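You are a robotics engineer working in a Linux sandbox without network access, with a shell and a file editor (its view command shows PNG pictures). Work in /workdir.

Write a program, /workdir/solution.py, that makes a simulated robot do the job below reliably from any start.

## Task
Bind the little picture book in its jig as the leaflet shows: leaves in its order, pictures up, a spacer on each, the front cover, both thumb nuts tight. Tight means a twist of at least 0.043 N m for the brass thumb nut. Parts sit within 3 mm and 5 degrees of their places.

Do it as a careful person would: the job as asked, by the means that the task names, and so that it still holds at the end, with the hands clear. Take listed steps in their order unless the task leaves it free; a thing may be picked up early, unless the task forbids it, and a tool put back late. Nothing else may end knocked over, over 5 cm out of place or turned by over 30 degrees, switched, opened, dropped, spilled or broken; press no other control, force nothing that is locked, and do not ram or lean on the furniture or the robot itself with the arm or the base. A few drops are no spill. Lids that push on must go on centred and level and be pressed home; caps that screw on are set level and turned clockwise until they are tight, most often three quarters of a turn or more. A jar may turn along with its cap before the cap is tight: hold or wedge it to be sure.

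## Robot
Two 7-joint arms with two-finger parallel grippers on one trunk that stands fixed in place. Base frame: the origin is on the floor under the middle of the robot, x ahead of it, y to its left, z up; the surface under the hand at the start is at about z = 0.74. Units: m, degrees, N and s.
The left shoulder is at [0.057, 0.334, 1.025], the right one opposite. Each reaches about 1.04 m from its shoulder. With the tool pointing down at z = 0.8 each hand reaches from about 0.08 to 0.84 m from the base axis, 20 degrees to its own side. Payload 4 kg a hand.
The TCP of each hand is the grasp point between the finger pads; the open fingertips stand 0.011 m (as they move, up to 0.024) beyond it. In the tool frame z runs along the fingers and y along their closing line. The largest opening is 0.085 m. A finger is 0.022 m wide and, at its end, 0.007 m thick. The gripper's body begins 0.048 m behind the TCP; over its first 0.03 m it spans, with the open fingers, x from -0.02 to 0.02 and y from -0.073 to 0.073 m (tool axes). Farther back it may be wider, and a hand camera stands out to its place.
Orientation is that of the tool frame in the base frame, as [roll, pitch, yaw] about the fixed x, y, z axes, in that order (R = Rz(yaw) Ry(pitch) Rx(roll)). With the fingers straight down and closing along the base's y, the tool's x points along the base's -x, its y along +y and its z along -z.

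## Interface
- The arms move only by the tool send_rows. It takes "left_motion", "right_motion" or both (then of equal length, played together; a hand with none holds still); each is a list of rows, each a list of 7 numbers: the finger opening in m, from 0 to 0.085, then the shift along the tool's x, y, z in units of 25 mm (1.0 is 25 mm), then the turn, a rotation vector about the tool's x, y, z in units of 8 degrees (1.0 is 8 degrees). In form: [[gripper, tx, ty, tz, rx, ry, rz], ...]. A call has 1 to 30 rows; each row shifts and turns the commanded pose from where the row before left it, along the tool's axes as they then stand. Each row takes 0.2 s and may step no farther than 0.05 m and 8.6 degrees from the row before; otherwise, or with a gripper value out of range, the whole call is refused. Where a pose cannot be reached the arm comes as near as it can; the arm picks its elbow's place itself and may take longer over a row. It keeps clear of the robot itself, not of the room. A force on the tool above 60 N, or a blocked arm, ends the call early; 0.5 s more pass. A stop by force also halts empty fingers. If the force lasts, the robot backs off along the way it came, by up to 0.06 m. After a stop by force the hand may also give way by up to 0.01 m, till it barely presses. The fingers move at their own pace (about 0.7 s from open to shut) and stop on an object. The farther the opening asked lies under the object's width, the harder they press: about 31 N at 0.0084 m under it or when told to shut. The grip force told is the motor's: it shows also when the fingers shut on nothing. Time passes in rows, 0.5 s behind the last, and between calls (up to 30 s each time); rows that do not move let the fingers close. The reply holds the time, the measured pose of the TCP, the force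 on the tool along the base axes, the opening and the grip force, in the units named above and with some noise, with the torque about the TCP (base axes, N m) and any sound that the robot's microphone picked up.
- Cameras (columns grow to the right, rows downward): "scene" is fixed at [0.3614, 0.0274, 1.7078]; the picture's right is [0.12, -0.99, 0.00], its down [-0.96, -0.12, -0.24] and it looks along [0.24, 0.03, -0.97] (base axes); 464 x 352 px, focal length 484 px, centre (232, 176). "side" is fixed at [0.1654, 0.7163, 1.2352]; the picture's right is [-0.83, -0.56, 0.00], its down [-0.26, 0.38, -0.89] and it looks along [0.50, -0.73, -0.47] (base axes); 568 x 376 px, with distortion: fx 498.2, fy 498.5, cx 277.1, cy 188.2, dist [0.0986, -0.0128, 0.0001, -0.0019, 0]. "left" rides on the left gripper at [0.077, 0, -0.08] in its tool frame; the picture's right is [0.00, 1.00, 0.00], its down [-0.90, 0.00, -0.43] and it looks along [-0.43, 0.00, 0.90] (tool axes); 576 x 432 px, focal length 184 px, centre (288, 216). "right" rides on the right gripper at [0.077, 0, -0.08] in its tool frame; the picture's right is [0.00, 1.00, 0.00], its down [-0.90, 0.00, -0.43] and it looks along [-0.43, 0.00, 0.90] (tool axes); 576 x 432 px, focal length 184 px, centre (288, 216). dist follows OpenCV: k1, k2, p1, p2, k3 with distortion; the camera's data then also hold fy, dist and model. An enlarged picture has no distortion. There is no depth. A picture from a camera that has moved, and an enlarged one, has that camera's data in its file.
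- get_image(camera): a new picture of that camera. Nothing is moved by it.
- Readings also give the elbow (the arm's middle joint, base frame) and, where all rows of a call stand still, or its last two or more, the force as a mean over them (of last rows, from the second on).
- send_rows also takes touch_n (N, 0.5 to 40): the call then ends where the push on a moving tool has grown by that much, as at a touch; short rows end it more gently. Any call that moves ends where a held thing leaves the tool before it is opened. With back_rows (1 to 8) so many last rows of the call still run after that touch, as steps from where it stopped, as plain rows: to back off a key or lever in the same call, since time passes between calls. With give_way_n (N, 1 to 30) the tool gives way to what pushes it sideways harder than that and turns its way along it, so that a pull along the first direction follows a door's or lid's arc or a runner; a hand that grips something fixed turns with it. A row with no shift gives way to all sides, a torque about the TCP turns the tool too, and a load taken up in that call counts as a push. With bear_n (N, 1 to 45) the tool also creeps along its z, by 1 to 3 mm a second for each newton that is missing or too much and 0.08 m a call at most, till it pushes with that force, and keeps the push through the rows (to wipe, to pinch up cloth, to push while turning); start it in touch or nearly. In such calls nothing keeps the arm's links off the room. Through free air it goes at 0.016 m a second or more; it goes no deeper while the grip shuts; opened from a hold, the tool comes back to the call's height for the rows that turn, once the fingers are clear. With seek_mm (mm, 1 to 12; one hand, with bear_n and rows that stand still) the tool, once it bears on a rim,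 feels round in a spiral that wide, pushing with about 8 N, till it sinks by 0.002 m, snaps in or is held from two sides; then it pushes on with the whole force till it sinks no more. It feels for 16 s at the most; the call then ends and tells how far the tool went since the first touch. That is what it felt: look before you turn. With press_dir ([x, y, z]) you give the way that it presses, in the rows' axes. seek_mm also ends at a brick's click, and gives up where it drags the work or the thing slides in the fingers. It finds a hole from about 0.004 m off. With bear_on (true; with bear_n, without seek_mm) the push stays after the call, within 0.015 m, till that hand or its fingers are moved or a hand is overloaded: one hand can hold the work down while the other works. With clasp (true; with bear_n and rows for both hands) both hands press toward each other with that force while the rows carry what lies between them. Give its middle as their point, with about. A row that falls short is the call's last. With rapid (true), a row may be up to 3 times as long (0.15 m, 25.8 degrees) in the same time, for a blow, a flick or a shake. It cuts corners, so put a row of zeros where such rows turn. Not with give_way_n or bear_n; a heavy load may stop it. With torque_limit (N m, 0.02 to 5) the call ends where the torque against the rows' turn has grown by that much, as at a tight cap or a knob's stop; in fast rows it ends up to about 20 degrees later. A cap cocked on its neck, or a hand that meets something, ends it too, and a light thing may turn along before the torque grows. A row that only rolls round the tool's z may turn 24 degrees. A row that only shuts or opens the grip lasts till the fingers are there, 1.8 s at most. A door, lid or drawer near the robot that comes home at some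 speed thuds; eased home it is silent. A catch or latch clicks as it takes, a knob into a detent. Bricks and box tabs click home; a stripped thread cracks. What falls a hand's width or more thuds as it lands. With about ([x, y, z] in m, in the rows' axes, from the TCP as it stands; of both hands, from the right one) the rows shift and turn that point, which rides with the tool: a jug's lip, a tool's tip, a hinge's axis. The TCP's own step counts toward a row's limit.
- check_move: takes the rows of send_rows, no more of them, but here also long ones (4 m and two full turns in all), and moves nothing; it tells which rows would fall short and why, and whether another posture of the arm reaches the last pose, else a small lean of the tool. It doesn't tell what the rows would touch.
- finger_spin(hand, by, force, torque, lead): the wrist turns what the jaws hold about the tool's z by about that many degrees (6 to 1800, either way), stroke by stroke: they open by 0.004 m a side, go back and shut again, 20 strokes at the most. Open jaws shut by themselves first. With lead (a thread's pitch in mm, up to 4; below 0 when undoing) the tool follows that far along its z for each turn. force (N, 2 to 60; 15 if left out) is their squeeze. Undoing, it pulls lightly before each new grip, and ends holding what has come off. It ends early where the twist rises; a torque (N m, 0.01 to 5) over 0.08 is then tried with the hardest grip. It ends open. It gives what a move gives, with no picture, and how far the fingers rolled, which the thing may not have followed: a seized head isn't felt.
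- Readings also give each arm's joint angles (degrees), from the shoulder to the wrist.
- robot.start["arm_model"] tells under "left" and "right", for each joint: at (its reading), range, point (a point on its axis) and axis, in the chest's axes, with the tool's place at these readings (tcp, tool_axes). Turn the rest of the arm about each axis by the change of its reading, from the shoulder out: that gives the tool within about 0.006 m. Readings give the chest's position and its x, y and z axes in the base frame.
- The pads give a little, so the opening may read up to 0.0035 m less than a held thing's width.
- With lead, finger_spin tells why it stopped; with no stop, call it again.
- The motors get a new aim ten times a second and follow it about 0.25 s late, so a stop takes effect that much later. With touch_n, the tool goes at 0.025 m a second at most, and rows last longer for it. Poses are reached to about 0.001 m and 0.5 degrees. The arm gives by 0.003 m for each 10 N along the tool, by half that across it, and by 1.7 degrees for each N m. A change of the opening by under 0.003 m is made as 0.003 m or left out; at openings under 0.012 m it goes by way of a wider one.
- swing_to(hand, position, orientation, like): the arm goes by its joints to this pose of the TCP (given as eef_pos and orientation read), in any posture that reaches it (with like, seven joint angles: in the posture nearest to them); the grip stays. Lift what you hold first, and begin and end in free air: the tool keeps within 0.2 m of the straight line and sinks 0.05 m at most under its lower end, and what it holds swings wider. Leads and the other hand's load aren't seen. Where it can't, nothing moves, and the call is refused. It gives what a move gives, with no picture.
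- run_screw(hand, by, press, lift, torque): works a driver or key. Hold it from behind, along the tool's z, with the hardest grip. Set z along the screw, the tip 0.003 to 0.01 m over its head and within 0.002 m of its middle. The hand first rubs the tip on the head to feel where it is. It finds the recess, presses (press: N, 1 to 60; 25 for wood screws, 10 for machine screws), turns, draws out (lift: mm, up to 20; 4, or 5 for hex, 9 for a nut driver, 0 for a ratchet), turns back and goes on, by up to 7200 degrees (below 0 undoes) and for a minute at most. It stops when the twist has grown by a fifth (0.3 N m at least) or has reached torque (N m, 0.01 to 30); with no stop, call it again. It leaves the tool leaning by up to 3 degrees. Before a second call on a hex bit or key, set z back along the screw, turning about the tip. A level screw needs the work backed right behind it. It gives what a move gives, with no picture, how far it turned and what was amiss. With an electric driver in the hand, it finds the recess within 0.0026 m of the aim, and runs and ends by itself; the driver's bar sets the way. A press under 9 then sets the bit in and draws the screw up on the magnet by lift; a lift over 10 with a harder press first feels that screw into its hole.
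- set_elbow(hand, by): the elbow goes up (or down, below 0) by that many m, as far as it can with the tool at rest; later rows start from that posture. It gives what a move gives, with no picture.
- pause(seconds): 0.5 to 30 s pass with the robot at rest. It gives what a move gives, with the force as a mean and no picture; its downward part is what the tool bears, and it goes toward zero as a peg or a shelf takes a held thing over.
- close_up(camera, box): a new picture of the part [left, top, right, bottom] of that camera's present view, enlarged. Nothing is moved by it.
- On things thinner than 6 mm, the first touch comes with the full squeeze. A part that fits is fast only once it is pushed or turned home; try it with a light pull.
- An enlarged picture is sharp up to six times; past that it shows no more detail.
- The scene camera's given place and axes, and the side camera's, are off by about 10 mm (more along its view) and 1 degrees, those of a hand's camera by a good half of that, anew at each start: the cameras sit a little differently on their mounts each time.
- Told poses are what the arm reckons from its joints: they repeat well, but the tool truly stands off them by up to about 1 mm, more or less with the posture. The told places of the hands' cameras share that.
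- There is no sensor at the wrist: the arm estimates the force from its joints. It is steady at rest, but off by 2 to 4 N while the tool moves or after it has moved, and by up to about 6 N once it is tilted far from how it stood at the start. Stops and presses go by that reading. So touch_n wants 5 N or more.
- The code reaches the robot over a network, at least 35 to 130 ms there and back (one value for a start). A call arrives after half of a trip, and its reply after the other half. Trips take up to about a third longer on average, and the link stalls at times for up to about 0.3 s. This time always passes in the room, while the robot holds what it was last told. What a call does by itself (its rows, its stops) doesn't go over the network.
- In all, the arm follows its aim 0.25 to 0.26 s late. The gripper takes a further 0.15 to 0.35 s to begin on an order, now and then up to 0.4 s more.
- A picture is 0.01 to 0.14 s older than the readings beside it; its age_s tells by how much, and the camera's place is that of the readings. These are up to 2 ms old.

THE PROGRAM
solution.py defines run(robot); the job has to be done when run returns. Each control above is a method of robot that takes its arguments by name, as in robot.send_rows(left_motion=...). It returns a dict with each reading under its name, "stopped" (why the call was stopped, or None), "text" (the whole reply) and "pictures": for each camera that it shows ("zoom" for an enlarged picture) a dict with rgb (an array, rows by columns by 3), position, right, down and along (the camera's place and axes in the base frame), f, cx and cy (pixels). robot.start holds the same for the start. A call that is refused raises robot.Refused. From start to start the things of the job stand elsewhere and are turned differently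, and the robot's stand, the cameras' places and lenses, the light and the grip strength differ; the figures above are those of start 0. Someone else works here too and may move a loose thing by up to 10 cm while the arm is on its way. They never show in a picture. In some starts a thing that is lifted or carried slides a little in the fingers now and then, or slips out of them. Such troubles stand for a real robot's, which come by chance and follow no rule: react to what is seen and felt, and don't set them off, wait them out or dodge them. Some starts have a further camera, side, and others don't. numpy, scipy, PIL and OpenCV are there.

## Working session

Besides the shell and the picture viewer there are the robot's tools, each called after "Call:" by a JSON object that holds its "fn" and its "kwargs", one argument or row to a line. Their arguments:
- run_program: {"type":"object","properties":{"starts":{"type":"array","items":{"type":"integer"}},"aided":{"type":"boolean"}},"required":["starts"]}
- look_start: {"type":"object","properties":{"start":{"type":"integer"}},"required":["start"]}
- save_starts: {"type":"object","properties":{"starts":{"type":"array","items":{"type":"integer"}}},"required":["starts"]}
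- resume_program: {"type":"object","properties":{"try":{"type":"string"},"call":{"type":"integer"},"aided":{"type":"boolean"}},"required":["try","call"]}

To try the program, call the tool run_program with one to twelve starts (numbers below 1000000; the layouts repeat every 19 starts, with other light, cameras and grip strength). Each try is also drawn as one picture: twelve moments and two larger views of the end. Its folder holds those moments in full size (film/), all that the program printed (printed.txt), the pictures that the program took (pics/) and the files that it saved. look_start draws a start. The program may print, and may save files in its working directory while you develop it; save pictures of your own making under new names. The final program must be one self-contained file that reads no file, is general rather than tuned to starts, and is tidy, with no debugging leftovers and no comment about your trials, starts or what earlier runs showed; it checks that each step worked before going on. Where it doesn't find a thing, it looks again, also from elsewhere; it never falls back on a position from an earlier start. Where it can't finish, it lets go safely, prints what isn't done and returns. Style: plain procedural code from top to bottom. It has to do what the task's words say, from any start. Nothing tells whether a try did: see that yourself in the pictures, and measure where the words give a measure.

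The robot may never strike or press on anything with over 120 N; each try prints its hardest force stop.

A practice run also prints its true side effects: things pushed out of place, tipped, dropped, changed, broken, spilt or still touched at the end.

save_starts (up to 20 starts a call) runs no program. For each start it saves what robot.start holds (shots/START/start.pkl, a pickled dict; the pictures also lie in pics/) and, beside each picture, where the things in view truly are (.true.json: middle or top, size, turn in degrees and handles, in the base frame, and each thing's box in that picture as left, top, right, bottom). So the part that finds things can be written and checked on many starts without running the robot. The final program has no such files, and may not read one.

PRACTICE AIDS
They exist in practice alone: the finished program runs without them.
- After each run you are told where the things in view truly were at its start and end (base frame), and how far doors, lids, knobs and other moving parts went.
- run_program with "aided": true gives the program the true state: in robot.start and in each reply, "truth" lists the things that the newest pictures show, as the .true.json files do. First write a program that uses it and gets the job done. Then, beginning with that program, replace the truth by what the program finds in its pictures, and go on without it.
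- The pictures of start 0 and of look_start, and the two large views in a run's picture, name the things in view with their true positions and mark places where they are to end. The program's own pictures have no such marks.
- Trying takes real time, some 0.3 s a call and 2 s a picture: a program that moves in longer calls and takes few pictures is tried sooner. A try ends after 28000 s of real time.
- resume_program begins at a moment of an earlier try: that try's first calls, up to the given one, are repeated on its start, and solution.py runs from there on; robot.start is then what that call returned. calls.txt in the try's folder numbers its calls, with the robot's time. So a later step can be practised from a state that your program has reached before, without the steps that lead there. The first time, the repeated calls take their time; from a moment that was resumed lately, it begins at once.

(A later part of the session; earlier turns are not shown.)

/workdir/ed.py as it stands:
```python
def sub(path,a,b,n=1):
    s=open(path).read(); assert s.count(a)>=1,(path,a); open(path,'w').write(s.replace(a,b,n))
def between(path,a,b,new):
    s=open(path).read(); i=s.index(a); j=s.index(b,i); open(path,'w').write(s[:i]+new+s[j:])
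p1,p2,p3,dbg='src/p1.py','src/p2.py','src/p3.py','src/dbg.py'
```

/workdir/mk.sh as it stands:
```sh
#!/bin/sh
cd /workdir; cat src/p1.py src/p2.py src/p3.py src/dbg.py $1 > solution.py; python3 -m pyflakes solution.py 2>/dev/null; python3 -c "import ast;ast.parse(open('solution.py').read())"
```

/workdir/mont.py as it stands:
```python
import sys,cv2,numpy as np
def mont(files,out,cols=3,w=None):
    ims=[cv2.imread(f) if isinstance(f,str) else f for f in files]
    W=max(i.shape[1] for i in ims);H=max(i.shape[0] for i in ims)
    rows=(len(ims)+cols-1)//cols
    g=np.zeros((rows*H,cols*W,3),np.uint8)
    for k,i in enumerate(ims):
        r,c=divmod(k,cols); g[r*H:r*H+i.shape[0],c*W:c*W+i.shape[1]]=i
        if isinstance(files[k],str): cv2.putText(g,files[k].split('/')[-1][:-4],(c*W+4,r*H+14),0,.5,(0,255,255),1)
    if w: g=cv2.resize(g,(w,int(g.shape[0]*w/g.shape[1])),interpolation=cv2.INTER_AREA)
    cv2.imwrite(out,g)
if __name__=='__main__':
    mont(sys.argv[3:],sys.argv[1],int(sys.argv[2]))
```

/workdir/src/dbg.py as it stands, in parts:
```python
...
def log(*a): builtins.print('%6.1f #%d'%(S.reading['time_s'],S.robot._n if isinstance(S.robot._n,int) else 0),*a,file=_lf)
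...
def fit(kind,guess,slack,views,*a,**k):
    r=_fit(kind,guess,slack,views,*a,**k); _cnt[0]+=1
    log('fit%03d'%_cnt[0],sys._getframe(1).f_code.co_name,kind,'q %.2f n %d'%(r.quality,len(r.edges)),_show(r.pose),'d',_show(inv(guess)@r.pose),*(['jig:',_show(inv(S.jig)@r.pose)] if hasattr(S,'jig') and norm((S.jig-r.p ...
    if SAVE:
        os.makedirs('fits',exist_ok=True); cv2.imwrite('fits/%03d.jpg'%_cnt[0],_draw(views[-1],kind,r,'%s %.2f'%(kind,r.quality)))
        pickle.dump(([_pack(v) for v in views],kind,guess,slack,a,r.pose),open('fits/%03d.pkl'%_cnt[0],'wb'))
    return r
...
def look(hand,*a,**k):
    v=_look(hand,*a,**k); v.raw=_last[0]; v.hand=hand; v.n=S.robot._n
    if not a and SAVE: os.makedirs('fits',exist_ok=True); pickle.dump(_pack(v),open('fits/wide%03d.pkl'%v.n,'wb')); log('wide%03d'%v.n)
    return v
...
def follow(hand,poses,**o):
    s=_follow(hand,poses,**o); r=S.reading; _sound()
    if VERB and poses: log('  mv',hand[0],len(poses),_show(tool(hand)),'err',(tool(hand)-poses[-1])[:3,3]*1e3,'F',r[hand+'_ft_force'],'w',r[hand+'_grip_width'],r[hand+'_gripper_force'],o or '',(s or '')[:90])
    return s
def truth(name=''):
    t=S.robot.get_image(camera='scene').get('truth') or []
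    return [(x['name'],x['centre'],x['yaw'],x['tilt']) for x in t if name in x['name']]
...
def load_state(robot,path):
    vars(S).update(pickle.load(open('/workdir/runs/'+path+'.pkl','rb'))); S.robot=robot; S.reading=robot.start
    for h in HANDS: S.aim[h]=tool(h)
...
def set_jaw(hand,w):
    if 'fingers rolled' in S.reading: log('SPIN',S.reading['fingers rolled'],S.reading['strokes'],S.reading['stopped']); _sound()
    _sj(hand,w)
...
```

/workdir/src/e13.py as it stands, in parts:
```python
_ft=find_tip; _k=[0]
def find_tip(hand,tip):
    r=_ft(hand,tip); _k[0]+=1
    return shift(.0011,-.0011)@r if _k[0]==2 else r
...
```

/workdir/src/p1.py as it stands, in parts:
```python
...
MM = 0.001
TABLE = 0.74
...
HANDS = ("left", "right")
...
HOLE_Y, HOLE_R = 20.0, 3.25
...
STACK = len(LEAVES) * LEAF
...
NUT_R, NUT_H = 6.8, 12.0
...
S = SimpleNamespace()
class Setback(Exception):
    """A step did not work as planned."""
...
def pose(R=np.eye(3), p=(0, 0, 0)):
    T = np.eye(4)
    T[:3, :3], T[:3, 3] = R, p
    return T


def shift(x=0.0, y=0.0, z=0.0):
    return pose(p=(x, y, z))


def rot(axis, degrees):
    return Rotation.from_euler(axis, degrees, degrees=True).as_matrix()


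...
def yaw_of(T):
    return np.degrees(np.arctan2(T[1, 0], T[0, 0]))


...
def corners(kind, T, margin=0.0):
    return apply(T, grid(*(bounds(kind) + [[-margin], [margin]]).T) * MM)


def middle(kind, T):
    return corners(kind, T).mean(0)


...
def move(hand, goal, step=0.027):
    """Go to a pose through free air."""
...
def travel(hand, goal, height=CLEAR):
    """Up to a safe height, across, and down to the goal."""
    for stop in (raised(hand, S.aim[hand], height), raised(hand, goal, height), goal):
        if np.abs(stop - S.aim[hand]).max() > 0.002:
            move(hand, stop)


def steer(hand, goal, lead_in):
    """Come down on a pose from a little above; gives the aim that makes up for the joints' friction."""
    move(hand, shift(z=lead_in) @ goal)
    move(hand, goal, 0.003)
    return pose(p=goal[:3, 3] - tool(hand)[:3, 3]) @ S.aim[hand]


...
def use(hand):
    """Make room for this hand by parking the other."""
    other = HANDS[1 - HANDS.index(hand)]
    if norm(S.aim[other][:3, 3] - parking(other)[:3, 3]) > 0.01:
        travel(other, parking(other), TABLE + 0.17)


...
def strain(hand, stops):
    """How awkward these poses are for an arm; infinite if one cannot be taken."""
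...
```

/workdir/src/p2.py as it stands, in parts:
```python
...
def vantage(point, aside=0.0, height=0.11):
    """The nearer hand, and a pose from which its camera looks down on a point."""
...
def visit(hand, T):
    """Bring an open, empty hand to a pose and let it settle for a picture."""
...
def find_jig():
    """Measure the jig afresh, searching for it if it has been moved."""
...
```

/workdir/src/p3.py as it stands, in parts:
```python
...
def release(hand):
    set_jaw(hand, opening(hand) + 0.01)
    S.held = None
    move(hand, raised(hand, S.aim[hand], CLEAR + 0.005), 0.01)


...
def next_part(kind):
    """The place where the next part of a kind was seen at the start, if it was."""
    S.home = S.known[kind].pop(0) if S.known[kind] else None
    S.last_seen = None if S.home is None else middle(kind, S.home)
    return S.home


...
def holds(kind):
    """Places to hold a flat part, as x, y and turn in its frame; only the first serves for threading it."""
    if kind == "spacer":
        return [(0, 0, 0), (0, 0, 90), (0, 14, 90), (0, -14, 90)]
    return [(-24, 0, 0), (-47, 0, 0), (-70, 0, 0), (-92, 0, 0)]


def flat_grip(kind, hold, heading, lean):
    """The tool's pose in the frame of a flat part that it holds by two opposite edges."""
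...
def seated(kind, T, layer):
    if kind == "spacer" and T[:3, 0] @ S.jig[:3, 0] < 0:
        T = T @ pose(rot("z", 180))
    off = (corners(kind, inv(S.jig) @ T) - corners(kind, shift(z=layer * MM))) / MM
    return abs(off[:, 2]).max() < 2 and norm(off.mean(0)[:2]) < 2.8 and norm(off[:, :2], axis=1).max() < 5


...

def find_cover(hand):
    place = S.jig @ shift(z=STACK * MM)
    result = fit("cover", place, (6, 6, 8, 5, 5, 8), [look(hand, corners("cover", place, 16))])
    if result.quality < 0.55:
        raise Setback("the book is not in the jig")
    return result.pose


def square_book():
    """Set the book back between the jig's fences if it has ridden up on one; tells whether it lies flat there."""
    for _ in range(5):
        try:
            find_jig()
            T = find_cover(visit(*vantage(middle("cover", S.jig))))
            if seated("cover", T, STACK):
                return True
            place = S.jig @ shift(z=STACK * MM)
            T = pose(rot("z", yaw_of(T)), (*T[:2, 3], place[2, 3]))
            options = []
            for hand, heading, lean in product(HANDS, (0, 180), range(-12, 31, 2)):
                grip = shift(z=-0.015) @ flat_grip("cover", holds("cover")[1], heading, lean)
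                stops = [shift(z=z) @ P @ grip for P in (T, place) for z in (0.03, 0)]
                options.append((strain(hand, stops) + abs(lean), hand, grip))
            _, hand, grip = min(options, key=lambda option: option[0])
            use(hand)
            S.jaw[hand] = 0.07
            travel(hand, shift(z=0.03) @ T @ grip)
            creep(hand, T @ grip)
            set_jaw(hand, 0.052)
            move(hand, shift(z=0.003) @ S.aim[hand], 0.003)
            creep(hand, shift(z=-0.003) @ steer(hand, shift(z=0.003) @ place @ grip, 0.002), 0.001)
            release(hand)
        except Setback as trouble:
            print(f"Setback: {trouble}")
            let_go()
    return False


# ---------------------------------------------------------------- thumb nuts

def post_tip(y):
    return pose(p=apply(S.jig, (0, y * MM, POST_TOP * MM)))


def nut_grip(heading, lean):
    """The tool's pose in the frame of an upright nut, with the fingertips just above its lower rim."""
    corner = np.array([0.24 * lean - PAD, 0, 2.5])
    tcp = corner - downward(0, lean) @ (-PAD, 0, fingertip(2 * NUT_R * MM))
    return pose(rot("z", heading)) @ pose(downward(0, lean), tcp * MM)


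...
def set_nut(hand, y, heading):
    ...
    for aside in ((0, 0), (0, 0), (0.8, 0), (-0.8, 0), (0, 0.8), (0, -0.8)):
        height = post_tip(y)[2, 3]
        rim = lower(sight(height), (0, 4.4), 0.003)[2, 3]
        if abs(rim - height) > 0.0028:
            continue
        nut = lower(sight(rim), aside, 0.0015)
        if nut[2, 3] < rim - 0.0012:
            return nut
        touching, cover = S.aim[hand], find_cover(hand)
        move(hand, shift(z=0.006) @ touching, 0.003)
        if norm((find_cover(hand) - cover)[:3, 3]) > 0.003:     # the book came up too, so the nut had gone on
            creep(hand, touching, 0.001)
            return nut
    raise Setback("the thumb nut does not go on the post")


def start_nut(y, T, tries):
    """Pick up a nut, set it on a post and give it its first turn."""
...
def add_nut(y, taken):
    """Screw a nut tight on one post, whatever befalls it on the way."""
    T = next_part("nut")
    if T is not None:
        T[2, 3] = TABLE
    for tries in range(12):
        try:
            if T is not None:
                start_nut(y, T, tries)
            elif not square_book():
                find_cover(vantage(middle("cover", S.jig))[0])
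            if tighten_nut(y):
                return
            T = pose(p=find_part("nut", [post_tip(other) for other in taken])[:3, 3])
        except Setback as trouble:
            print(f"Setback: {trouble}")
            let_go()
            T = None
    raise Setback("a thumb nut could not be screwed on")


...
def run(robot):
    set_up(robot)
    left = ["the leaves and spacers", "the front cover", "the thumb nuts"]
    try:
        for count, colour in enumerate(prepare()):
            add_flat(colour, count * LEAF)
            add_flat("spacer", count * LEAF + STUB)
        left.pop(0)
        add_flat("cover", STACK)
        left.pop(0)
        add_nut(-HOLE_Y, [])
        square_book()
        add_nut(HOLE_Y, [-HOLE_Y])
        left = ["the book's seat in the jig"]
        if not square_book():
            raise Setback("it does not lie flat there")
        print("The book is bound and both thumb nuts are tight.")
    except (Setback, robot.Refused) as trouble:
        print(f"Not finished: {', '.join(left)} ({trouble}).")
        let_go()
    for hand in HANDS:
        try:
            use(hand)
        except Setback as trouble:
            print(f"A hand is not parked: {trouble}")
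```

```bash
cd /workdir && grep -v "  mv " runs/030_start34/log.txt | cut -c1-330; python3 mont.py /tmp/m.png 2 runs/030_start34/fits/*side.jpg
```

```text
 781.3 #4 fit001 measure_jig jig q 0.95 n 226 (760.4 -13.0 761.2|-0.0 0.0 89.6) d (-1.0 -0.5 0.2|-0.0 0.0 -0.4)
 783.0 #7 fit002 find_cover cover q 0.85 n 264 (760.3 -13.7 779.0|-0.2 2.2 84.3) d (-0.7 0.2 -0.2|-0.2 2.2 -5.3) jig: (-0.7 0.2 17.8|-0.2 2.2 -5.3)
 802.1 #20 fit003 measure_jig jig q 1.00 n 238 (760.5 -13.0 761.2|-0.0 -0.0 89.7) d (0.0 -0.0 -0.0|-0.0 -0.0 0.0)
 803.8 #23 fit004 find_cover cover q 0.86 n 267 (761.4 -13.7 779.0|-0.0 2.1 89.4) d (-0.7 -0.9 -0.1|-0.0 2.1 -0.2) jig: (-0.7 -0.9 17.9|-0.0 2.1 -0.2)
 824.3 #36 fit005 measure_jig jig q 1.00 n 238 (760.3 -13.0 761.2|-0.0 0.0 89.7) d (-0.0 0.2 0.0|-0.0 0.0 0.0)
 826.0 #39 fit006 find_cover cover q 0.86 n 266 (760.2 -14.7 779.1|-0.1 2.0 89.6) d (-1.7 0.1 -0.1|-0.1 2.0 -0.0) jig: (-1.7 0.1 17.9|-0.1 2.0 -0.0)
 845.4 #52 fit007 measure_jig jig q 1.00 n 238 (760.6 -13.0 761.4|-0.0 0.0 89.7) d (-0.0 -0.3 0.2|-0.0 0.0 -0.0)
 847.1 #55 fit008 find_cover cover q 0.86 n 267 (760.4 -13.1 779.0|-0.2 2.0 89.6) d (-0.1 0.2 -0.4|-0.2 2.0 -0.1) jig: (-0.1 0.2 17.6|-0.2 2.0 -0.1)
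 866.2 #68 fit009 measure_jig jig q 1.00 n 238 (760.7 -13.0 761.2|-0.0 -0.0 89.6) d (0.0 -0.1 -0.2|-0.0 -0.0 -0.0)
 867.9 #71 fit010 find_cover cover q 0.85 n 262 (761.2 -15.0 779.0|-0.0 2.3 89.5) d (-1.9 -0.5 -0.2|-0.0 2.3 -0.2) jig: (-1.9 -0.5 17.8|-0.0 2.3 -0.2)
 883.7 #81 False
 883.7 #84 TRUTH [('brass thumb nut', [0.592, -0.13, 0.746], -169.0, 0), ('brass thumb nut', [0.781, -0.014, 0.791], 179.0, 2)] [('front cover', [0.761, -0.061, 0.783], -91.0, 2), ('back cover', [0.761, -0.061, 0.776], -90.0, 2)] [('binding jig', [0.76, -0.06, 0.751], -90.0, 0)]
 883.7 #85    TRUTH [('blue pictu', [0.761, -0.061, 0.766], -90.0, 2), ('card space', [0.76, -0.015, 0.77], -90.0, 2), ('pink pictu', [0.761, -0.061, 0.77], -90.0, 2), ('card space', [0.76, -0.014, 0.774], -90.0, 2), ('green pict', [0.761, -0.061, 0.775], -90.0, 2), ('card space', [0.76, -0.014, 0.765], -90.0, 2), ('yellow pic',
 883.7 #86 STATE s0
 883.7 #86 STEP 20.0 [-20.0]
 883.7 #86 PLAN nut ('right', 30, 18, [45, 0, 90, -45, 135, -90])
 887.4 #89 fit012 pick_nut nut q 0.93 n 67 (591.5 -129.8 740.0|0.0 0.0 0.0) d (-0.2 0.6 0.0|0.0 -0.0 -0.0)
 894.0 #95 fit013 in_hand nut q 0.91 n 23 (591.8 -129.4 759.9|-0.0 0.1 0.1) d (0.4 0.1 0.0|0.0 -0.0 -0.0)
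 897.2 #98 fit014 in_hand nut q 0.75 n 19 (737.1 -23.6 804.3|0.1 0.1 33.0) d (-0.1 -0.0 0.0|0.0 -0.0 0.0) jig: (-10.8 23.5 43.0|0.1 0.1 -56.6)
 897.2 #99 fit015 measure_jig jig q 1.00 n 132 (760.1 -13.3 761.0|0.0 -0.0 89.7) d (-0.3 0.6 -0.2|0.0 -0.0 0.0)
 897.2 #100 TIP [ 0.5 -1.   0. ] z 790.51
 901.9 #103 NUTZ (737.1 -12.5 791.4|0.1 -0.1 32.8)
 903.7 #106 fit016 in_hand nut q 0.67 n 17 (736.8 -25.2 804.2|0.0 0.0 32.9) d (-0.1 -0.0 0.0|0.0 -0.0 -0.0) jig: (-12.0 23.2 43.2|0.0 0.0 -56.7)
 903.7 #107 fit017 measure_jig jig q 1.00 n 133 (760.2 -12.9 761.0|-0.0 -0.0 89.7) d (0.4 -0.1 -0.0|-0.0 -0.0 0.0)
 903.7 #108 TIP [ 0.7 -0.7  0. ] z 791.42
 908.1 #111 NUTZ (739.3 -12.0 791.3|-0.0 0.1 32.9)
 908.1 #112 fit018 find_cover cover q 0.52 n 63 (761.0 -11.5 779.7|0.2 -0.2 89.5) d (1.3 -0.8 0.8|0.2 -0.2 -0.2) jig: (1.3 -0.8 18.8|0.2 -0.2 -0.2)
 908.1 #112 PRINT Setback: the book is not in the jig
 908.1 #112 STATE e112
 914.4 #116 NUTZ (592.0 -130.4 740.0|0.1 -0.1 -0.1)
 920.5 #121 fit019 measure_jig jig q 1.00 n 238 (760.3 -13.3 761.1|-0.0 0.0 89.6) d (-0.4 -0.2 0.1|-0.0 0.0 -0.0)
 922.2 #124 fit020 find_cover cover q 0.86 n 267 (761.2 -13.3 779.0|-0.1 2.1 89.3) d (-0.1 -0.9 -0.0|-0.1 2.1 -0.4) jig: (-0.1 -0.9 18.0|-0.1 2.1 -0.4)
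 941.7 #137 fit021 measure_jig jig q 1.00 n 238 (760.3 -13.1 761.2|-0.0 0.0 89.7) d (0.1 0.0 0.2|-0.0 0.0 0.0)
 943.4 #140 fit022 find_cover cover q 0.84 n 259 (760.2 -14.3 779.1|-0.1 1.9 89.3) d (-1.2 0.1 -0.1|-0.1 1.9 -0.4) jig: (-1.2 0.1 17.9|-0.1 1.9 -0.4)
 962.6 #153 fit023 measure_jig jig q 1.00 n 238 (760.5 -13.0 761.2|-0.0 -0.0 89.7) d (0.2 -0.2 -0.1|-0.0 -0.0 0.0)
 964.3 #156 fit024 find_cover cover q 0.83 n 258 (760.2 -15.2 779.2|-0.2 1.9 89.3) d (-2.3 0.3 -0.0|-0.2 1.9 -0.4) jig: (-2.3 0.3 18.0|-0.2 1.9 -0.4)
 984.2 #169 fit025 measure_jig jig q 1.00 n 238 (760.6 -13.1 761.3|-0.0 0.0 89.6) d (-0.1 -0.0 0.1|-0.0 0.0 -0.0)
 985.9 #172 fit026 find_cover cover q 0.86 n 265 (760.5 -13.7 778.9|-0.0 2.1 89.7) d (-0.6 0.1 -0.3|-0.0 2.1 0.1) jig: (-0.6 0.1 17.7|-0.0 2.1 0.1)
1005.1 #185 fit027 measure_jig jig q 1.00 n 238 (760.7 -13.0 761.1|-0.0 -0.0 89.7) d (0.0 -0.1 -0.1|-0.0 -0.0 0.0)
1006.8 #188 fit028 find_cover cover q 0.85 n 263 (760.5 -13.6 778.9|-0.0 2.1 89.5) d (-0.6 0.2 -0.2|-0.0 2.1 -0.1) jig: (-0.6 0.2 17.8|-0.0 2.1 -0.1)
1023.9 #199 fit029 find_cover cover q 0.85 n 265 (761.1 -13.2 779.5|0.0 1.6 89.5) d (-0.1 -0.4 0.3|0.0 1.6 -0.1) jig: (-0.1 -0.4 18.3|0.0 1.6 -0.1)
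1023.9 #199 PLAN nut ('right', 30, 18, [30])
1032.5 #204 fit030 nut_on_post nut q 0.00 n 9 (740.7 -12.9 786.4|0.0 0.0 0.0) d (0.0 0.0 0.0|0.0 0.0 0.0) jig: (0.0 20.0 25.3|0.0 0.0 -89.7)
1032.5 #204 NUT gap None
1040.0 #209 wide209
1040.0 #210 fit031 spot nut q 1.00 n 72 (591.2 -130.2 738.0|0.0 0.0 -0.0) d (0.2 0.3 1.0|0.0 0.0 -0.0)
1040.0 #210 fit032 spot nut q 0.93 n 67 (591.8 -130.0 744.1|0.0 0.0 -0.0) d (0.8 0.5 7.1|0.0 0.0 -0.0)
1040.0 #211 fit033 spot nut q 0.55 n 42 (601.4 -566.0 737.5|0.0 0.0 -0.0) d (-0.1 -3.5 0.5|0.0 0.0 -0.0)
1040.0 #211 fit034 spot nut q 0.63 n 48 (601.5 -555.0 743.1|0.0 0.0 0.0) d (0.0 7.5 6.1|0.0 0.0 0.0)
1040.0 #212 fit035 spot nut q 0.45 n 34 (601.5 -549.2 737.6|0.0 0.0 -0.0) d (0.0 -0.2 0.6|0.0 0.0 -0.0)
1040.0 #212 fit036 spot nut q 0.55 n 42 (601.6 -541.7 743.3|0.0 0.0 0.0) d (0.1 7.3 6.3|0.0 0.0 0.0)
1040.0 #213 fit037 spot nut q 0.43 n 33 (601.6 -523.9 737.6|0.0 -0.0 -0.0) d (0.1 -0.4 0.6|0.0 -0.0 -0.0)
1040.0 #213 fit038 spot nut q 0.57 n 43 (601.8 -514.1 745.7|0.0 0.0 0.0) d (0.3 9.4 8.7|0.0 0.0 0.0)
1040.0 #214 fit039 spot nut q 0.00 n 1 (694.5 -193.5 737.0|0.0 0.0 0.0) d (0.0 0.0 0.0|0.0 0.0 0.0)
1040.0 #214 fit040 spot nut q 0.00 n 1 (694.5 -193.5 737.0|0.0 0.0 0.0) d (0.0 0.0 0.0|0.0 0.0 0.0)
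1043.0 #217 fit041 examine nut q 0.89 n 64 (591.9 -130.0 743.1|0.0 0.0 -0.0) d (0.7 0.2 5.2|0.0 0.0 -0.0)
1045.1 #220 fit042 examine nut q 0.95 n 137 (591.5 -130.0 740.3|0.0 0.0 -0.0) d (-0.3 -0.1 -2.8|0.0 0.0 -0.0)
1047.8 #223 fit043 examine nut q 0.95 n 205 (591.5 -130.0 740.5|0.0 0.0 -0.0) d (-0.0 0.0 0.1|-0.0 0.0 -0.0)
1047.8 #223 PLAN nut ('right', 30, 18, [45, 0, 90, -45, 135, -90])
1051.9 #226 fit044 pick_nut nut q 0.99 n 71 (591.5 -129.8 740.5|0.0 0.0 0.0) d (0.0 0.2 0.0|0.0 0.0 0.0)
1058.3 #232 fit045 in_hand nut q 0.91 n 23 (591.7 -129.7 761.2|-0.1 0.0 0.0) d (0.3 -0.0 0.0|0.0 0.0 0.0)
1061.6 #235 fit046 in_hand nut q 0.87 n 22 (737.1 -24.1 804.0|-0.2 0.2 -11.9) d (-0.1 -0.0 0.0|0.0 -0.0 0.0) jig: (-11.3 23.5 42.9|-0.2 0.2 -101.5)
1061.6 #236 fit047 measure_jig jig q 1.00 n 134 (760.3 -13.0 760.8|0.0 -0.0 89.6) d (-0.0 0.4 -0.3|0.0 -0.0 -0.0)
1061.6 #237 TIP [ 0.8 -0.7  0. ] z 790.44
1066.3 #240 NUTZ (736.4 -12.1 791.6|0.2 -0.0 -11.9)
1068.3 #243 fit048 in_hand nut q 0.85 n 22 (738.3 -25.7 804.2|-0.3 -0.2 -12.0) d (0.2 -0.1 0.0|0.0 -0.0 -0.0) jig: (-12.8 21.9 43.4|-0.3 -0.2 -101.7)
1068.3 #244 fit049 measure_jig jig q 1.00 n 133 (760.1 -13.1 760.8|-0.0 -0.0 89.7) d (-0.1 0.2 -0.0|-0.0 -0.0 0.0)
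1068.3 #245 TIP [ 0.9 -0.5  0. ] z 791.60
1073.6 #249 NUTZ (741.3 -13.4 789.3|-0.2 -0.2 -12.1)
1079.7 #252 PLAN nut ('right', 30, 18, [30])
1085.2 #256 fit050 nut_on_post nut q 0.67 n 97 (741.0 -12.7 789.6|0.0 0.0 -0.0) d (0.8 0.3 3.5|0.0 0.0 -0.0) jig: (0.3 19.2 28.8|0.0 0.0 -89.7)
1085.2 #256 NUT gap 6.85
1095.0 #261 fit051 nut_on_post nut q 0.64 n 92 (740.8 -12.7 789.1|0.0 0.0 -0.0) d (-0.2 -0.0 -0.6|0.0 0.0 -0.0) jig: (0.3 19.4 28.3|0.0 0.0 -89.7)
1095.0 #261 NUT gap 6.26
1166.2 #295 fit052 nut_on_post nut q 0.65 n 93 (739.8 -13.2 788.3|0.0 0.0 -0.0) d (-1.0 -0.5 -0.8|0.0 0.0 -0.0) jig: (-0.2 20.4 27.5|0.0 0.0 -89.7)
1166.2 #295 NUT gap 5.50
1236.5 #329 fit053 nut_on_post nut q 0.72 n 103 (739.6 -13.6 786.4|0.0 0.0 0.0) d (-0.2 -0.4 -1.9|0.0 0.0 0.0) jig: (-0.6 20.5 25.6|0.0 0.0 -89.7)
1236.5 #329 NUT gap 3.63
1307.5 #363 fit054 nut_on_post nut q 0.69 n 100 (738.6 -14.0 785.1|0.0 0.0 0.0) d (-1.0 -0.5 -1.3|0.0 0.0 0.0) jig: (-1.1 21.5 24.3|0.0 0.0 -89.7)
1307.5 #363 NUT gap 2.29
1367.2 #392 fit055 nut_on_post nut q 0.62 n 89 (738.2 -14.0 785.0|0.0 0.0 -0.0) d (-0.4 0.0 -0.0|0.0 0.0 -0.0) jig: (-1.1 21.9 24.3|0.0 0.0 -89.7)
1367.2 #392 NUT gap 2.25
1368.7 #396 TRUTH [('brass thumb nut', [0.739, -0.014, 0.79], -178.0, 0), ('brass thumb nut', [0.779, -0.014, 0.79], 180.0, 0)] [('front cover', [0.757, -0.061, 0.782], -91.0, 0), ('back cover', [0.759, -0.061, 0.775], -90.0, 0)] [('binding jig', [0.759, -0.061, 0.751], -90.0, 0)]
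1372.5 #399 fit056 measure_jig jig q 1.00 n 238 (758.8 -13.4 761.0|-0.0 0.0 90.5) d (-0.3 1.4 0.2|-0.0 0.0 0.8)
1374.2 #402 fit057 find_cover cover q 0.75 n 233 (757.5 -13.7 778.6|-0.3 0.4 89.1) d (-0.3 1.2 -0.4|-0.3 0.4 -1.3) jig: (-0.3 1.2 17.6|-0.3 0.4 -1.3)
1374.2 #402 True
1374.2 #405 TRUTH [('brass thumb nut', [0.739, -0.014, 0.79], -178.0, 0), ('brass thumb nut', [0.779, -0.014, 0.79], 180.0, 0)] [('front cover', [0.757, -0.061, 0.782], -91.0, 0), ('back cover', [0.759, -0.061, 0.775], -90.0, 0)] [('binding jig', [0.759, -0.061, 0.751], -90.0, 0)]
1374.2 #406    TRUTH [('blue pictu', [0.759, -0.061, 0.764], -90.0, 0), ('card space', [0.758, -0.014, 0.769], -90.0, 0), ('pink pictu', [0.759, -0.061, 0.769], -90.0, 0), ('card space', [0.758, -0.014, 0.774], -90.0, 0), ('green pict', [0.758, -0.061, 0.773], -90.0, 0), ('card space', [0.758, -0.014, 0.765], -90.0, 0), ('yellow
```

View /tmp/m.png

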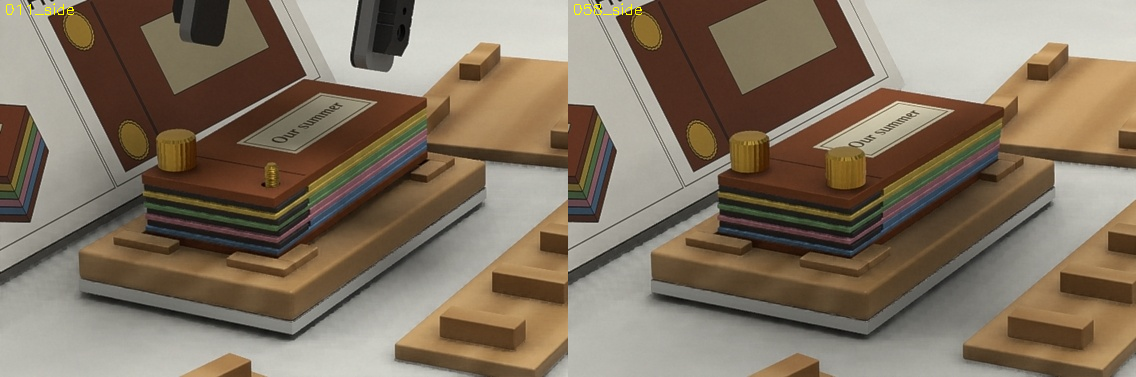

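```bash
cd /workdir && sed -n 1,45p runs/030_start34/log.txt | cut -c1-200; python3 mont.py /tmp/m2.png 2 runs/030_start34/fits/006.jpg runs/030_start34/fits/008.jpg runs/030_start34/fits/018.jpg runs/030_start34/fits/057.jpg
```

```text
 780.5 #2   mv r 10 (704.4 -81.3 877.8|-179.5 -0.2 21.4) err [ 0.28 -0.28  0.66] F [-1.6, -0.6, 0.3] w 0.0853 0.1  
 781.3 #3   mv r 1 (704.4 -81.2 877.6|-179.5 -0.2 21.6) err [ 0.25 -0.16  0.4 ] F [-1.9, -0.9, 0.0] w 0.0853 0.0  
 781.3 #4 fit001 measure_jig jig q 0.95 n 226 (760.4 -13.0 761.2|-0.0 0.0 89.6) d (-1.0 -0.5 0.2|-0.0 0.0 -0.4)
 782.2 #5   mv r 1 (705.2 -82.3 873.2|180.0 0.1 21.6) err [ 0.93 -0.4  -0.  ] F [-2.0, 0.5, 0.8] w 0.0853 0.0  
 783.0 #6   mv r 1 (705.2 -82.3 873.4|-179.9 0.1 21.6) err [ 0.84 -0.36  0.2 ] F [-2.0, 0.6, 0.8] w 0.0853 0.0  
 783.0 #7 fit002 find_cover cover q 0.85 n 264 (760.3 -13.7 779.0|-0.2 2.2 84.3) d (-0.7 0.2 -0.2|-0.2 2.2 -5.3) jig: (-0.7 0.2 17.8|-0.2 2.2 -5.3)
 786.0 #8   mv r 11 (754.9 -63.8 827.9|-179.7 -20.3 84.2) err [-0.33  0.28 -0.07] F [-1.1, -1.2, -0.1] w 0.0699 0.1  
 786.8 #9   mv r 1 (755.6 -64.2 813.0|-179.7 -20.2 84.1) err [ 0.37 -0.12  0.44] F [-1.5, 1.3, 0.7] w 0.0699 0.0  
 789.6 #10   mv r 11 (755.7 -64.0 782.3|-179.7 -20.2 84.0) err [ 0.47  0.08 -0.26] F [-1.9, 0.7, 1.9] w 0.0699 0.0 {'touch_n': 6} 
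 791.0 #11   mv r 2 (755.7 -63.9 782.1|-179.7 -20.2 84.1) err [ 0.42  0.17 -0.43] F [-2.2, 0.9, 1.6] w 0.0561 18.7  
 792.0 #12   mv r 2 (755.3 -64.2 783.8|-179.7 -20.0 84.0) err [-0.02 -0.15 -1.69] F [-1.2, 1.0, -2.1] w 0.0561 18.0  
 792.8 #13   mv r 1 (760.1 -62.9 787.1|-179.8 -20.1 89.6) err [-0.03  0.73 -0.46] F [-1.1, 0.2, -2.8] w 0.0561 18.4  
 793.5 #14   mv r 1 (760.0 -63.3 786.1|-179.9 -20.1 89.5) err [-0.13  0.33  0.54] F [-1.5, -0.4, -2.9] w 0.0561 18.0  
 795.0 #15   mv r 4 (759.8 -63.3 782.1|-179.8 -20.2 89.5) err [-0.44  0.63  0.03] F [-1.5, 0.9, -1.3] w 0.0561 18.6 {'touch_n': 6} 
 796.3 #16   mv r 2 (760.7 -63.8 782.2|-179.9 -20.2 89.5) err [0.51 0.06 0.13] F [-1.5, 0.9, 0.7] w 0.0668 0.0  
 798.1 #17   mv r 6 (760.4 -64.0 833.8|-179.9 -20.2 89.5) err [ 0.16 -0.14  0.81] F [-1.1, -0.4, -1.7] w 0.0668 0.1  
 801.3 #18   mv r 12 (703.9 -81.8 877.2|179.9 -0.2 21.2) err [-0.37  0.1  -0.15] F [-1.4, -0.1, -0.7] w 0.0853 0.1  
 802.1 #19   mv r 1 (703.9 -81.9 877.5|179.9 -0.2 21.3) err [-0.33 -0.01  0.16] F [-1.5, -0.5, -0.7] w 0.0853 0.1  
 802.1 #20 fit003 measure_jig jig q 1.00 n 238 (760.5 -13.0 761.2|-0.0 -0.0 89.7) d (0.0 -0.0 -0.0|-0.0 -0.0 0.0)
 803.0 #21   mv r 1 (703.8 -82.2 873.1|179.9 -0.2 21.3) err [-0.52 -0.34 -0.06] F [-0.9, -0.4, 1.3] w 0.0853 0.0  
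 803.8 #22   mv r 1 (703.9 -81.9 873.6|179.9 -0.2 21.3) err [-0.37 -0.01  0.44] F [-1.1, -0.3, 1.2] w 0.0853 0.0  
 803.8 #23 fit004 find_cover cover q 0.86 n 267 (761.4 -13.7 779.0|-0.0 2.1 89.4) d (-0.7 -0.9 -0.1|-0.0 2.1 -0.2) jig: (-0.7 -0.9 17.9|-0.0 2.1 -0.2)
 807.8 #24   mv r 12 (760.9 -64.0 828.9|-179.9 -19.8 89.4) err [0.06 0.31 0.93] F [-1.0, 0.0, -0.8] w 0.0703 0.1  
 809.4 #25   mv r 1 (761.1 -63.4 812.1|-179.8 -19.8 89.4) err [ 0.26  0.91 -0.42] F [-1.5, -0.3, -0.3] w 0.0703 0.1  
 812.0 #26   mv r 10 (761.0 -63.4 782.3|-179.8 -19.8 89.4) err [ 0.16  0.91 -0.22] F [-0.5, 0.3, -0.1] w 0.0703 0.0 {'touch_n': 6} 
 813.6 #27   mv r 2 (760.9 -63.4 782.4|-179.8 -19.9 89.4) err [ 0.05  0.82 -0.1 ] F [-0.9, 0.0, -0.1] w 0.0561 18.2  
 814.6 #28   mv r 2 (760.7 -63.4 784.9|-179.8 -19.8 89.4) err [-0.16  0.73 -0.59] F [-1.8, 0.2, -3.2] w 0.0561 18.0  
 815.4 #29   mv r 1 (760.3 -63.1 786.6|-179.8 -19.8 89.4) err [ 0.13  0.49 -0.92] F [-1.8, 0.0, -3.7] w 0.0561 17.7  
 816.1 #30   mv r 1 (760.2 -63.0 785.4|-179.8 -19.8 89.4) err [ 0.03  0.59 -0.12] F [-2.0, 0.4, -2.2] w 0.0561 18.1  
 817.3 #31   mv r 3 (759.5 -63.9 782.5|-179.8 -19.9 89.4) err [-0.65  0.22 -0.12] F [-0.7, 1.6, -2.2] w 0.0561 18.1 {'touch_n': 6} 
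 818.7 #32   mv r 2 (759.8 -63.4 782.8|-179.9 -20.2 89.8) err [-0.28  0.7   0.19] F [-0.1, 0.9, -1.4] w 0.0668 0.0  
 820.5 #33   mv r 6 (759.9 -64.1 833.6|-180.0 -20.1 89.8) err [-0.15 -0.07  0.61] F [-1.0, -0.4, -1.1] w 0.0668 0.0  
 823.5 #34   mv r 12 (704.4 -81.3 877.3|180.0 -0.1 21.4) err [ 0.08  0.56 -0.01] F [-1.4, -1.5, -1.0] w 0.0853 0.0  
 824.3 #35   mv r 1 (704.5 -81.5 877.4|180.0 -0.1 21.6) err [0.17 0.3  0.09] F [-1.2, -1.6, -0.5] w 0.0853 0.1  
 824.3 #36 fit005 measure_jig jig q 1.00 n 238 (760.3 -13.0 761.2|-0.0 0.0 89.7) d (-0.0 0.2 0.0|-0.0 0.0 0.0)
 825.2 #37   mv r 1 (703.5 -81.5 873.0|179.9 -0.1 21.5) err [-0.61  0.4  -0.21] F [-0.8, -0.2, -0.1] w 0.0853 0.1  
 826.0 #38   mv r 1 (703.5 -81.4 873.2|180.0 -0.1 21.6) err [-0.55  0.46  0.01] F [-0.9, 0.0, -0.1] w 0.0853 0.1  
 826.0 #39 fit006 find_cover cover q 0.86 n 266 (760.2 -14.7 779.1|-0.1 2.0 89.6) d (-1.7 0.1 -0.1|-0.1 2.0 -0.0) jig: (-1.7 0.1 17.9|-0.1 2.0 -0.0)
 829.4 #40   mv r 12 (759.7 -65.3 828.4|179.8 -20.0 89.8) err [-0.17 -0.    0.43] F [-1.4, 0.3, 0.4] w 0.0703 0.1  
 830.2 #41   mv r 1 (760.3 -66.3 813.2|179.8 -20.0 89.7) err [ 0.43 -1.    0.63] F [-2.3, -0.1, 0.2] w 0.0703 0.0  
 832.9 #42   mv r 11 (760.1 -64.6 782.4|179.9 -20.0 89.7) err [ 0.23  0.7  -0.17] F [-1.6, -0.4, 0.3] w 0.0703 0.1 {'touch_n': 6} 
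 834.5 #43   mv r 2 (760.1 -64.5 782.6|179.9 -20.1 89.7) err [0.21 0.73 0.05] F [-1.1, -0.3, 0.5] w 0.0561 18.1  
 835.5 #44   mv r 2 (759.8 -64.8 785.0|179.9 -20.0 89.7) err [-0.11  0.35 -0.55] F [-1.4, 0.2, -2.1] w 0.0561 18.3  
 836.3 #45   mv r 1 (759.5 -63.2 786.5|180.0 -20.0 89.7) err [-0.47  0.42 -1.07] F [-0.1, -0.1, -2.5] w 0.0561 17.6  
 837.1 #46   mv r 1 (760.1 -63.6 785.2|179.9 -20.0 89.7) err [ 0.13  0.02 -0.37] F [-0.1, -0.6, -0.9] w 0.0561 18.5  
```

View /tmp/m2.png

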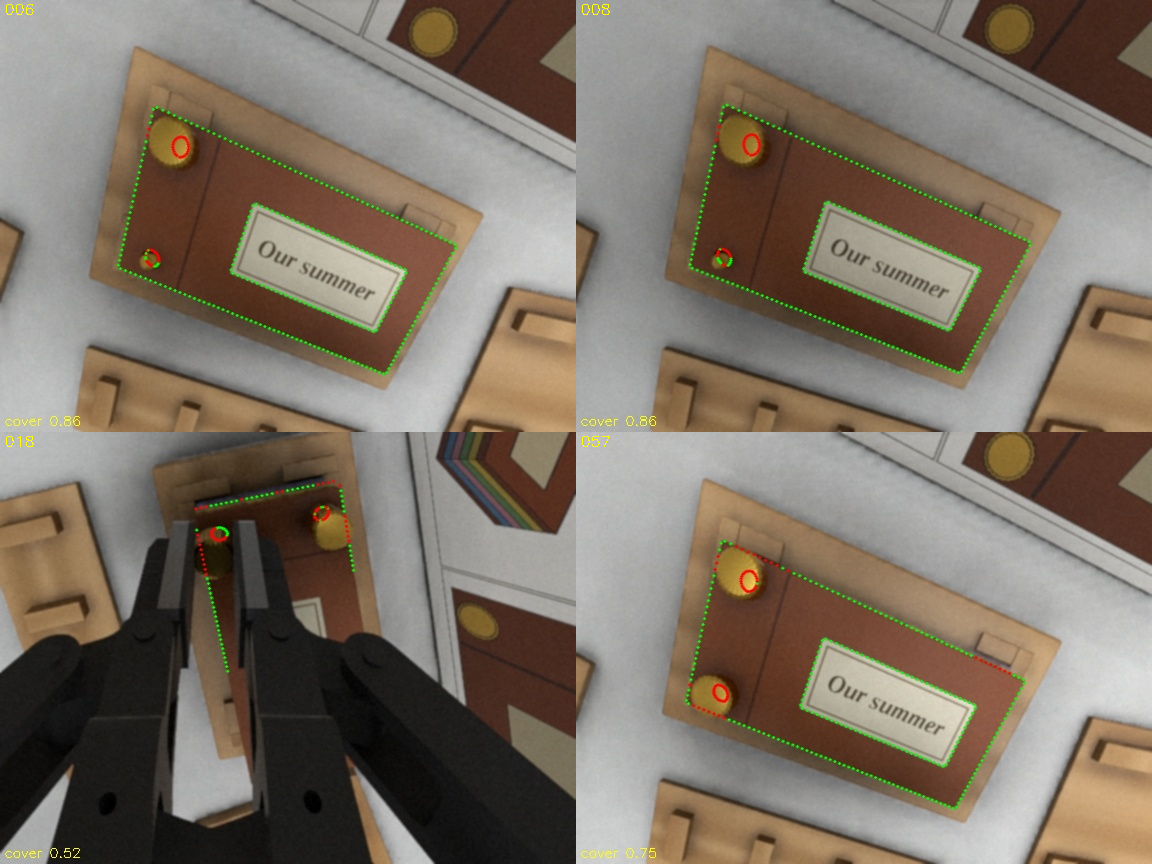

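```bash
cd /workdir && cat > /tmp/e.py <<'EOF'
exec(open('/workdir/ed.py').read())
between(p3,'def find_cover(hand):','# ---------------------------------------------------------------- thumb nuts','''def fit_cover(hand):
    place = S.jig @ shift(z=STACK * MM)
    view = look(hand, corners("cover", place, 16))
    view.blockers += [(post_tip(y), (-NUT_R, -NUT_R, -7), (NUT_R, NUT_R, NUT_H)) for y in (-HOLE_Y, HOLE_Y)]
    return fit("cover", place, (6, 6, 8, 5, 5, 8), [view])


def reseat_book(T):
    """Take the whole book by its sides, set it square in the jig and slide it off the fence that it rides on."""
    place = S.jig @ shift(z=STACK * MM)
    downhill = np.clip(T[:2, 2] * 0.06, -0.002, 0.002)
    T = pose(rot("z", yaw_of(T)), (*T[:2, 3], place[2, 3]))
    options = []
    for hand, heading, lean in product(HANDS, (0, 180), range(-12, 31, 2)):
        grip = shift(z=-0.015) @ flat_grip("cover", holds("cover")[1], heading, lean)
        stops = [shift(z=z) @ P @ grip for P in (T, place) for z in (0.03, 0)]
        options.append((strain(hand, stops) + abs(lean), hand, grip))
    _, hand, grip = min(options, key=lambda option: option[0])
    use(hand)
    S.jaw[hand] = 0.07
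    travel(hand, shift(z=0.03) @ T @ grip)
    creep(hand, T @ grip)
    set_jaw(hand, 0.052)
    move(hand, shift(z=0.003) @ S.aim[hand], 0.003)
    creep(hand, shift(z=-0.0035) @ steer(hand, shift(z=0.003) @ place @ grip, 0.002), 0.001)
    follow(hand, [shift(*downhill * share) @ S.aim[hand] for share in (0.5, 1)])
    release(hand)


def square_book():
    """See to it that the book lies flat between the jig's fences; tells whether it does."""
    for tries_left in range(5, -1, -1):
        find_jig()
        cover = fit_cover(visit(*vantage(middle("cover", S.jig))))
        if cover.quality < 0.55:
            raise Setback("the book is not in the jig")
        if seated("cover", cover.pose, STACK):
            return True
        if tries_left:
            reseat_book(cover.pose)
    return False


''')
s=open(p3).read()
i=s.index('def post_tip'); j=s.index('def nut_grip'); blk=s[i:j]; s=s[:i]+s[j:]
open(p3,'w').write(s)
sub(p2,'def find_tip(',blk+'def find_tip(')
sub(p3,'''        touching, cover = S.aim[hand], find_cover(hand)
        move(hand, shift(z=0.006) @ touching, 0.003)
        if norm((find_cover(hand) - cover)[:3, 3]) > 0.003:     # the book came up too, so the nut had gone on
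''','''        touching, cover = S.aim[hand], fit_cover(hand).pose
        move(hand, shift(z=0.006) @ touching, 0.003)
        if norm((fit_cover(hand).pose - cover)[:3, 3]) > 0.003:     # the book came up too, so the nut had gone on
''')
sub(p3,'''            if T is not None:
                start_nut(y, T, tries)
            elif not square_book():
                find_cover(vantage(middle("cover", S.jig))[0])
''','''            square_book()
            if T is not None:
                start_nut(y, T, tries)
''')
sub(p3,'''        square_book()
        add_nut(HOLE_Y''','''        add_nut(HOLE_Y''')
EOF
python3 /tmp/e.py
cat > src/e14.py <<'EOF'

def T3(): log('TRUTH',truth('nut'),truth('cover'),truth('jig'))
_ft=find_tip; _k=[0]
def find_tip(hand,tip):
    r=_ft(hand,tip); _k[0]+=1
    return shift(-.0016,.0016)@r if _k[0]==2 else r
_cr=creep
def creep(hand,*a,**k):
    r=_cr(hand,*a,**k)
    if _k[0]==3 and S.held and sys._getframe(1).f_code.co_name=='lower': 
        _k.append(S.held.pose); S.held.pose=S.held.pose@shift(z=-.0018)
    return r
_ih=in_hand
def in_hand():
    if len(_k)>1: S.held.pose=_k.pop()
    return _ih()
def run(robot):
    load_state(robot,'024_start34/s10')
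    log(square_book()); T3()
    T=next_part('nut'); T[2,3]=TABLE
    start_nut(HOLE_Y,T,0); T3()
    log(square_book()); T3()
EOF
./mk.sh src/e14.py
```

```text
(no output)
```

Call:
{"fn": "resume_program", "kwargs": {
  "try": "runs/024_start34",
  "call": 562,
  "aided": true
}}

```text
start 34: the program ran to its end; ended at 882 s after 108 calls; force stops 0; side effects: none; picture: runs/031_start34/film.png
truly, at the start (base frame, m): blue picture leaf middle [0.678, 0.085, 0.756], turned -11.0 degrees; card spacer middle [0.651, -0.002, 0.755], turned -88.0 degrees; pink picture leaf middle [0.754, -0.284, 0.756], turned 10.0 degrees; card spacer middle [0.653, -0.046, 0.755], turned -88.0 degrees; green picture leaf middle [0.71, 0.242, 0.756], turned -11.0 degrees; card spacer middle [0.654, -0.09, 0.755], turned -88.0 degrees; yellow picture leaf middle [0.694, 0.164, 0.756], turned -11.0 degrees; card spacer middle [0.656, -0.134, 0.755], turned -88.0 degrees; front cover middle [0.74, -0.205, 0.756], turned 10.0 degrees; brass thumb nut middle [0.592, -0.13, 0.746], turned -169.0 degrees; brass thumb nut middle [0.638, -0.241, 0.746], turned 115.0 degrees; long leaf rest middle [0.694, 0.164, 0.747], turned -101.0 degrees; spacer rest middle [0.653, -0.068, 0.747], turned -88.0 degrees; blue tape gun middle [0.579, 0.439, 0.769], turned 10.0 degrees
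truly, at the end (base frame, m): blue picture leaf middle [0.76, -0.061, 0.764], turned -90.0 degrees; card spacer middle [0.76, -0.015, 0.769], turned -90.0 degrees; pink picture leaf middle [0.76, -0.061, 0.769], turned -90.0 degrees; card spacer middle [0.759, -0.014, 0.774], turned -90.0 degrees; green picture leaf middle [0.76, -0.061, 0.773], turned -90.0 degrees; card spacer middle [0.759, -0.014, 0.765], turned -90.0 degrees; yellow picture leaf middle [0.76, -0.061, 0.777], turned -90.0 degrees; card spacer middle [0.76, -0.014, 0.778], turned -90.0 degrees; front cover middle [0.76, -0.061, 0.782], turned -91.0 degrees; brass thumb nut middle [0.74, -0.014, 0.795], turned 128.0 degrees; brass thumb nut middle [0.78, -0.014, 0.79], turned 179.0 degrees; back cover middle [0.76, -0.061, 0.775], turned -90.0 degrees; binding jig middle [0.76, -0.06, 0.751], turned -90.0 degrees; spacer rest middle [0.653, -0.068, 0.747], turned -88.0 degrees; short leaf rest middle [0.747, -0.244, 0.747], turned -80.0 degrees; binding leaflet middle [0.933, -0.022, 0.873], turned -90.0 degrees
```

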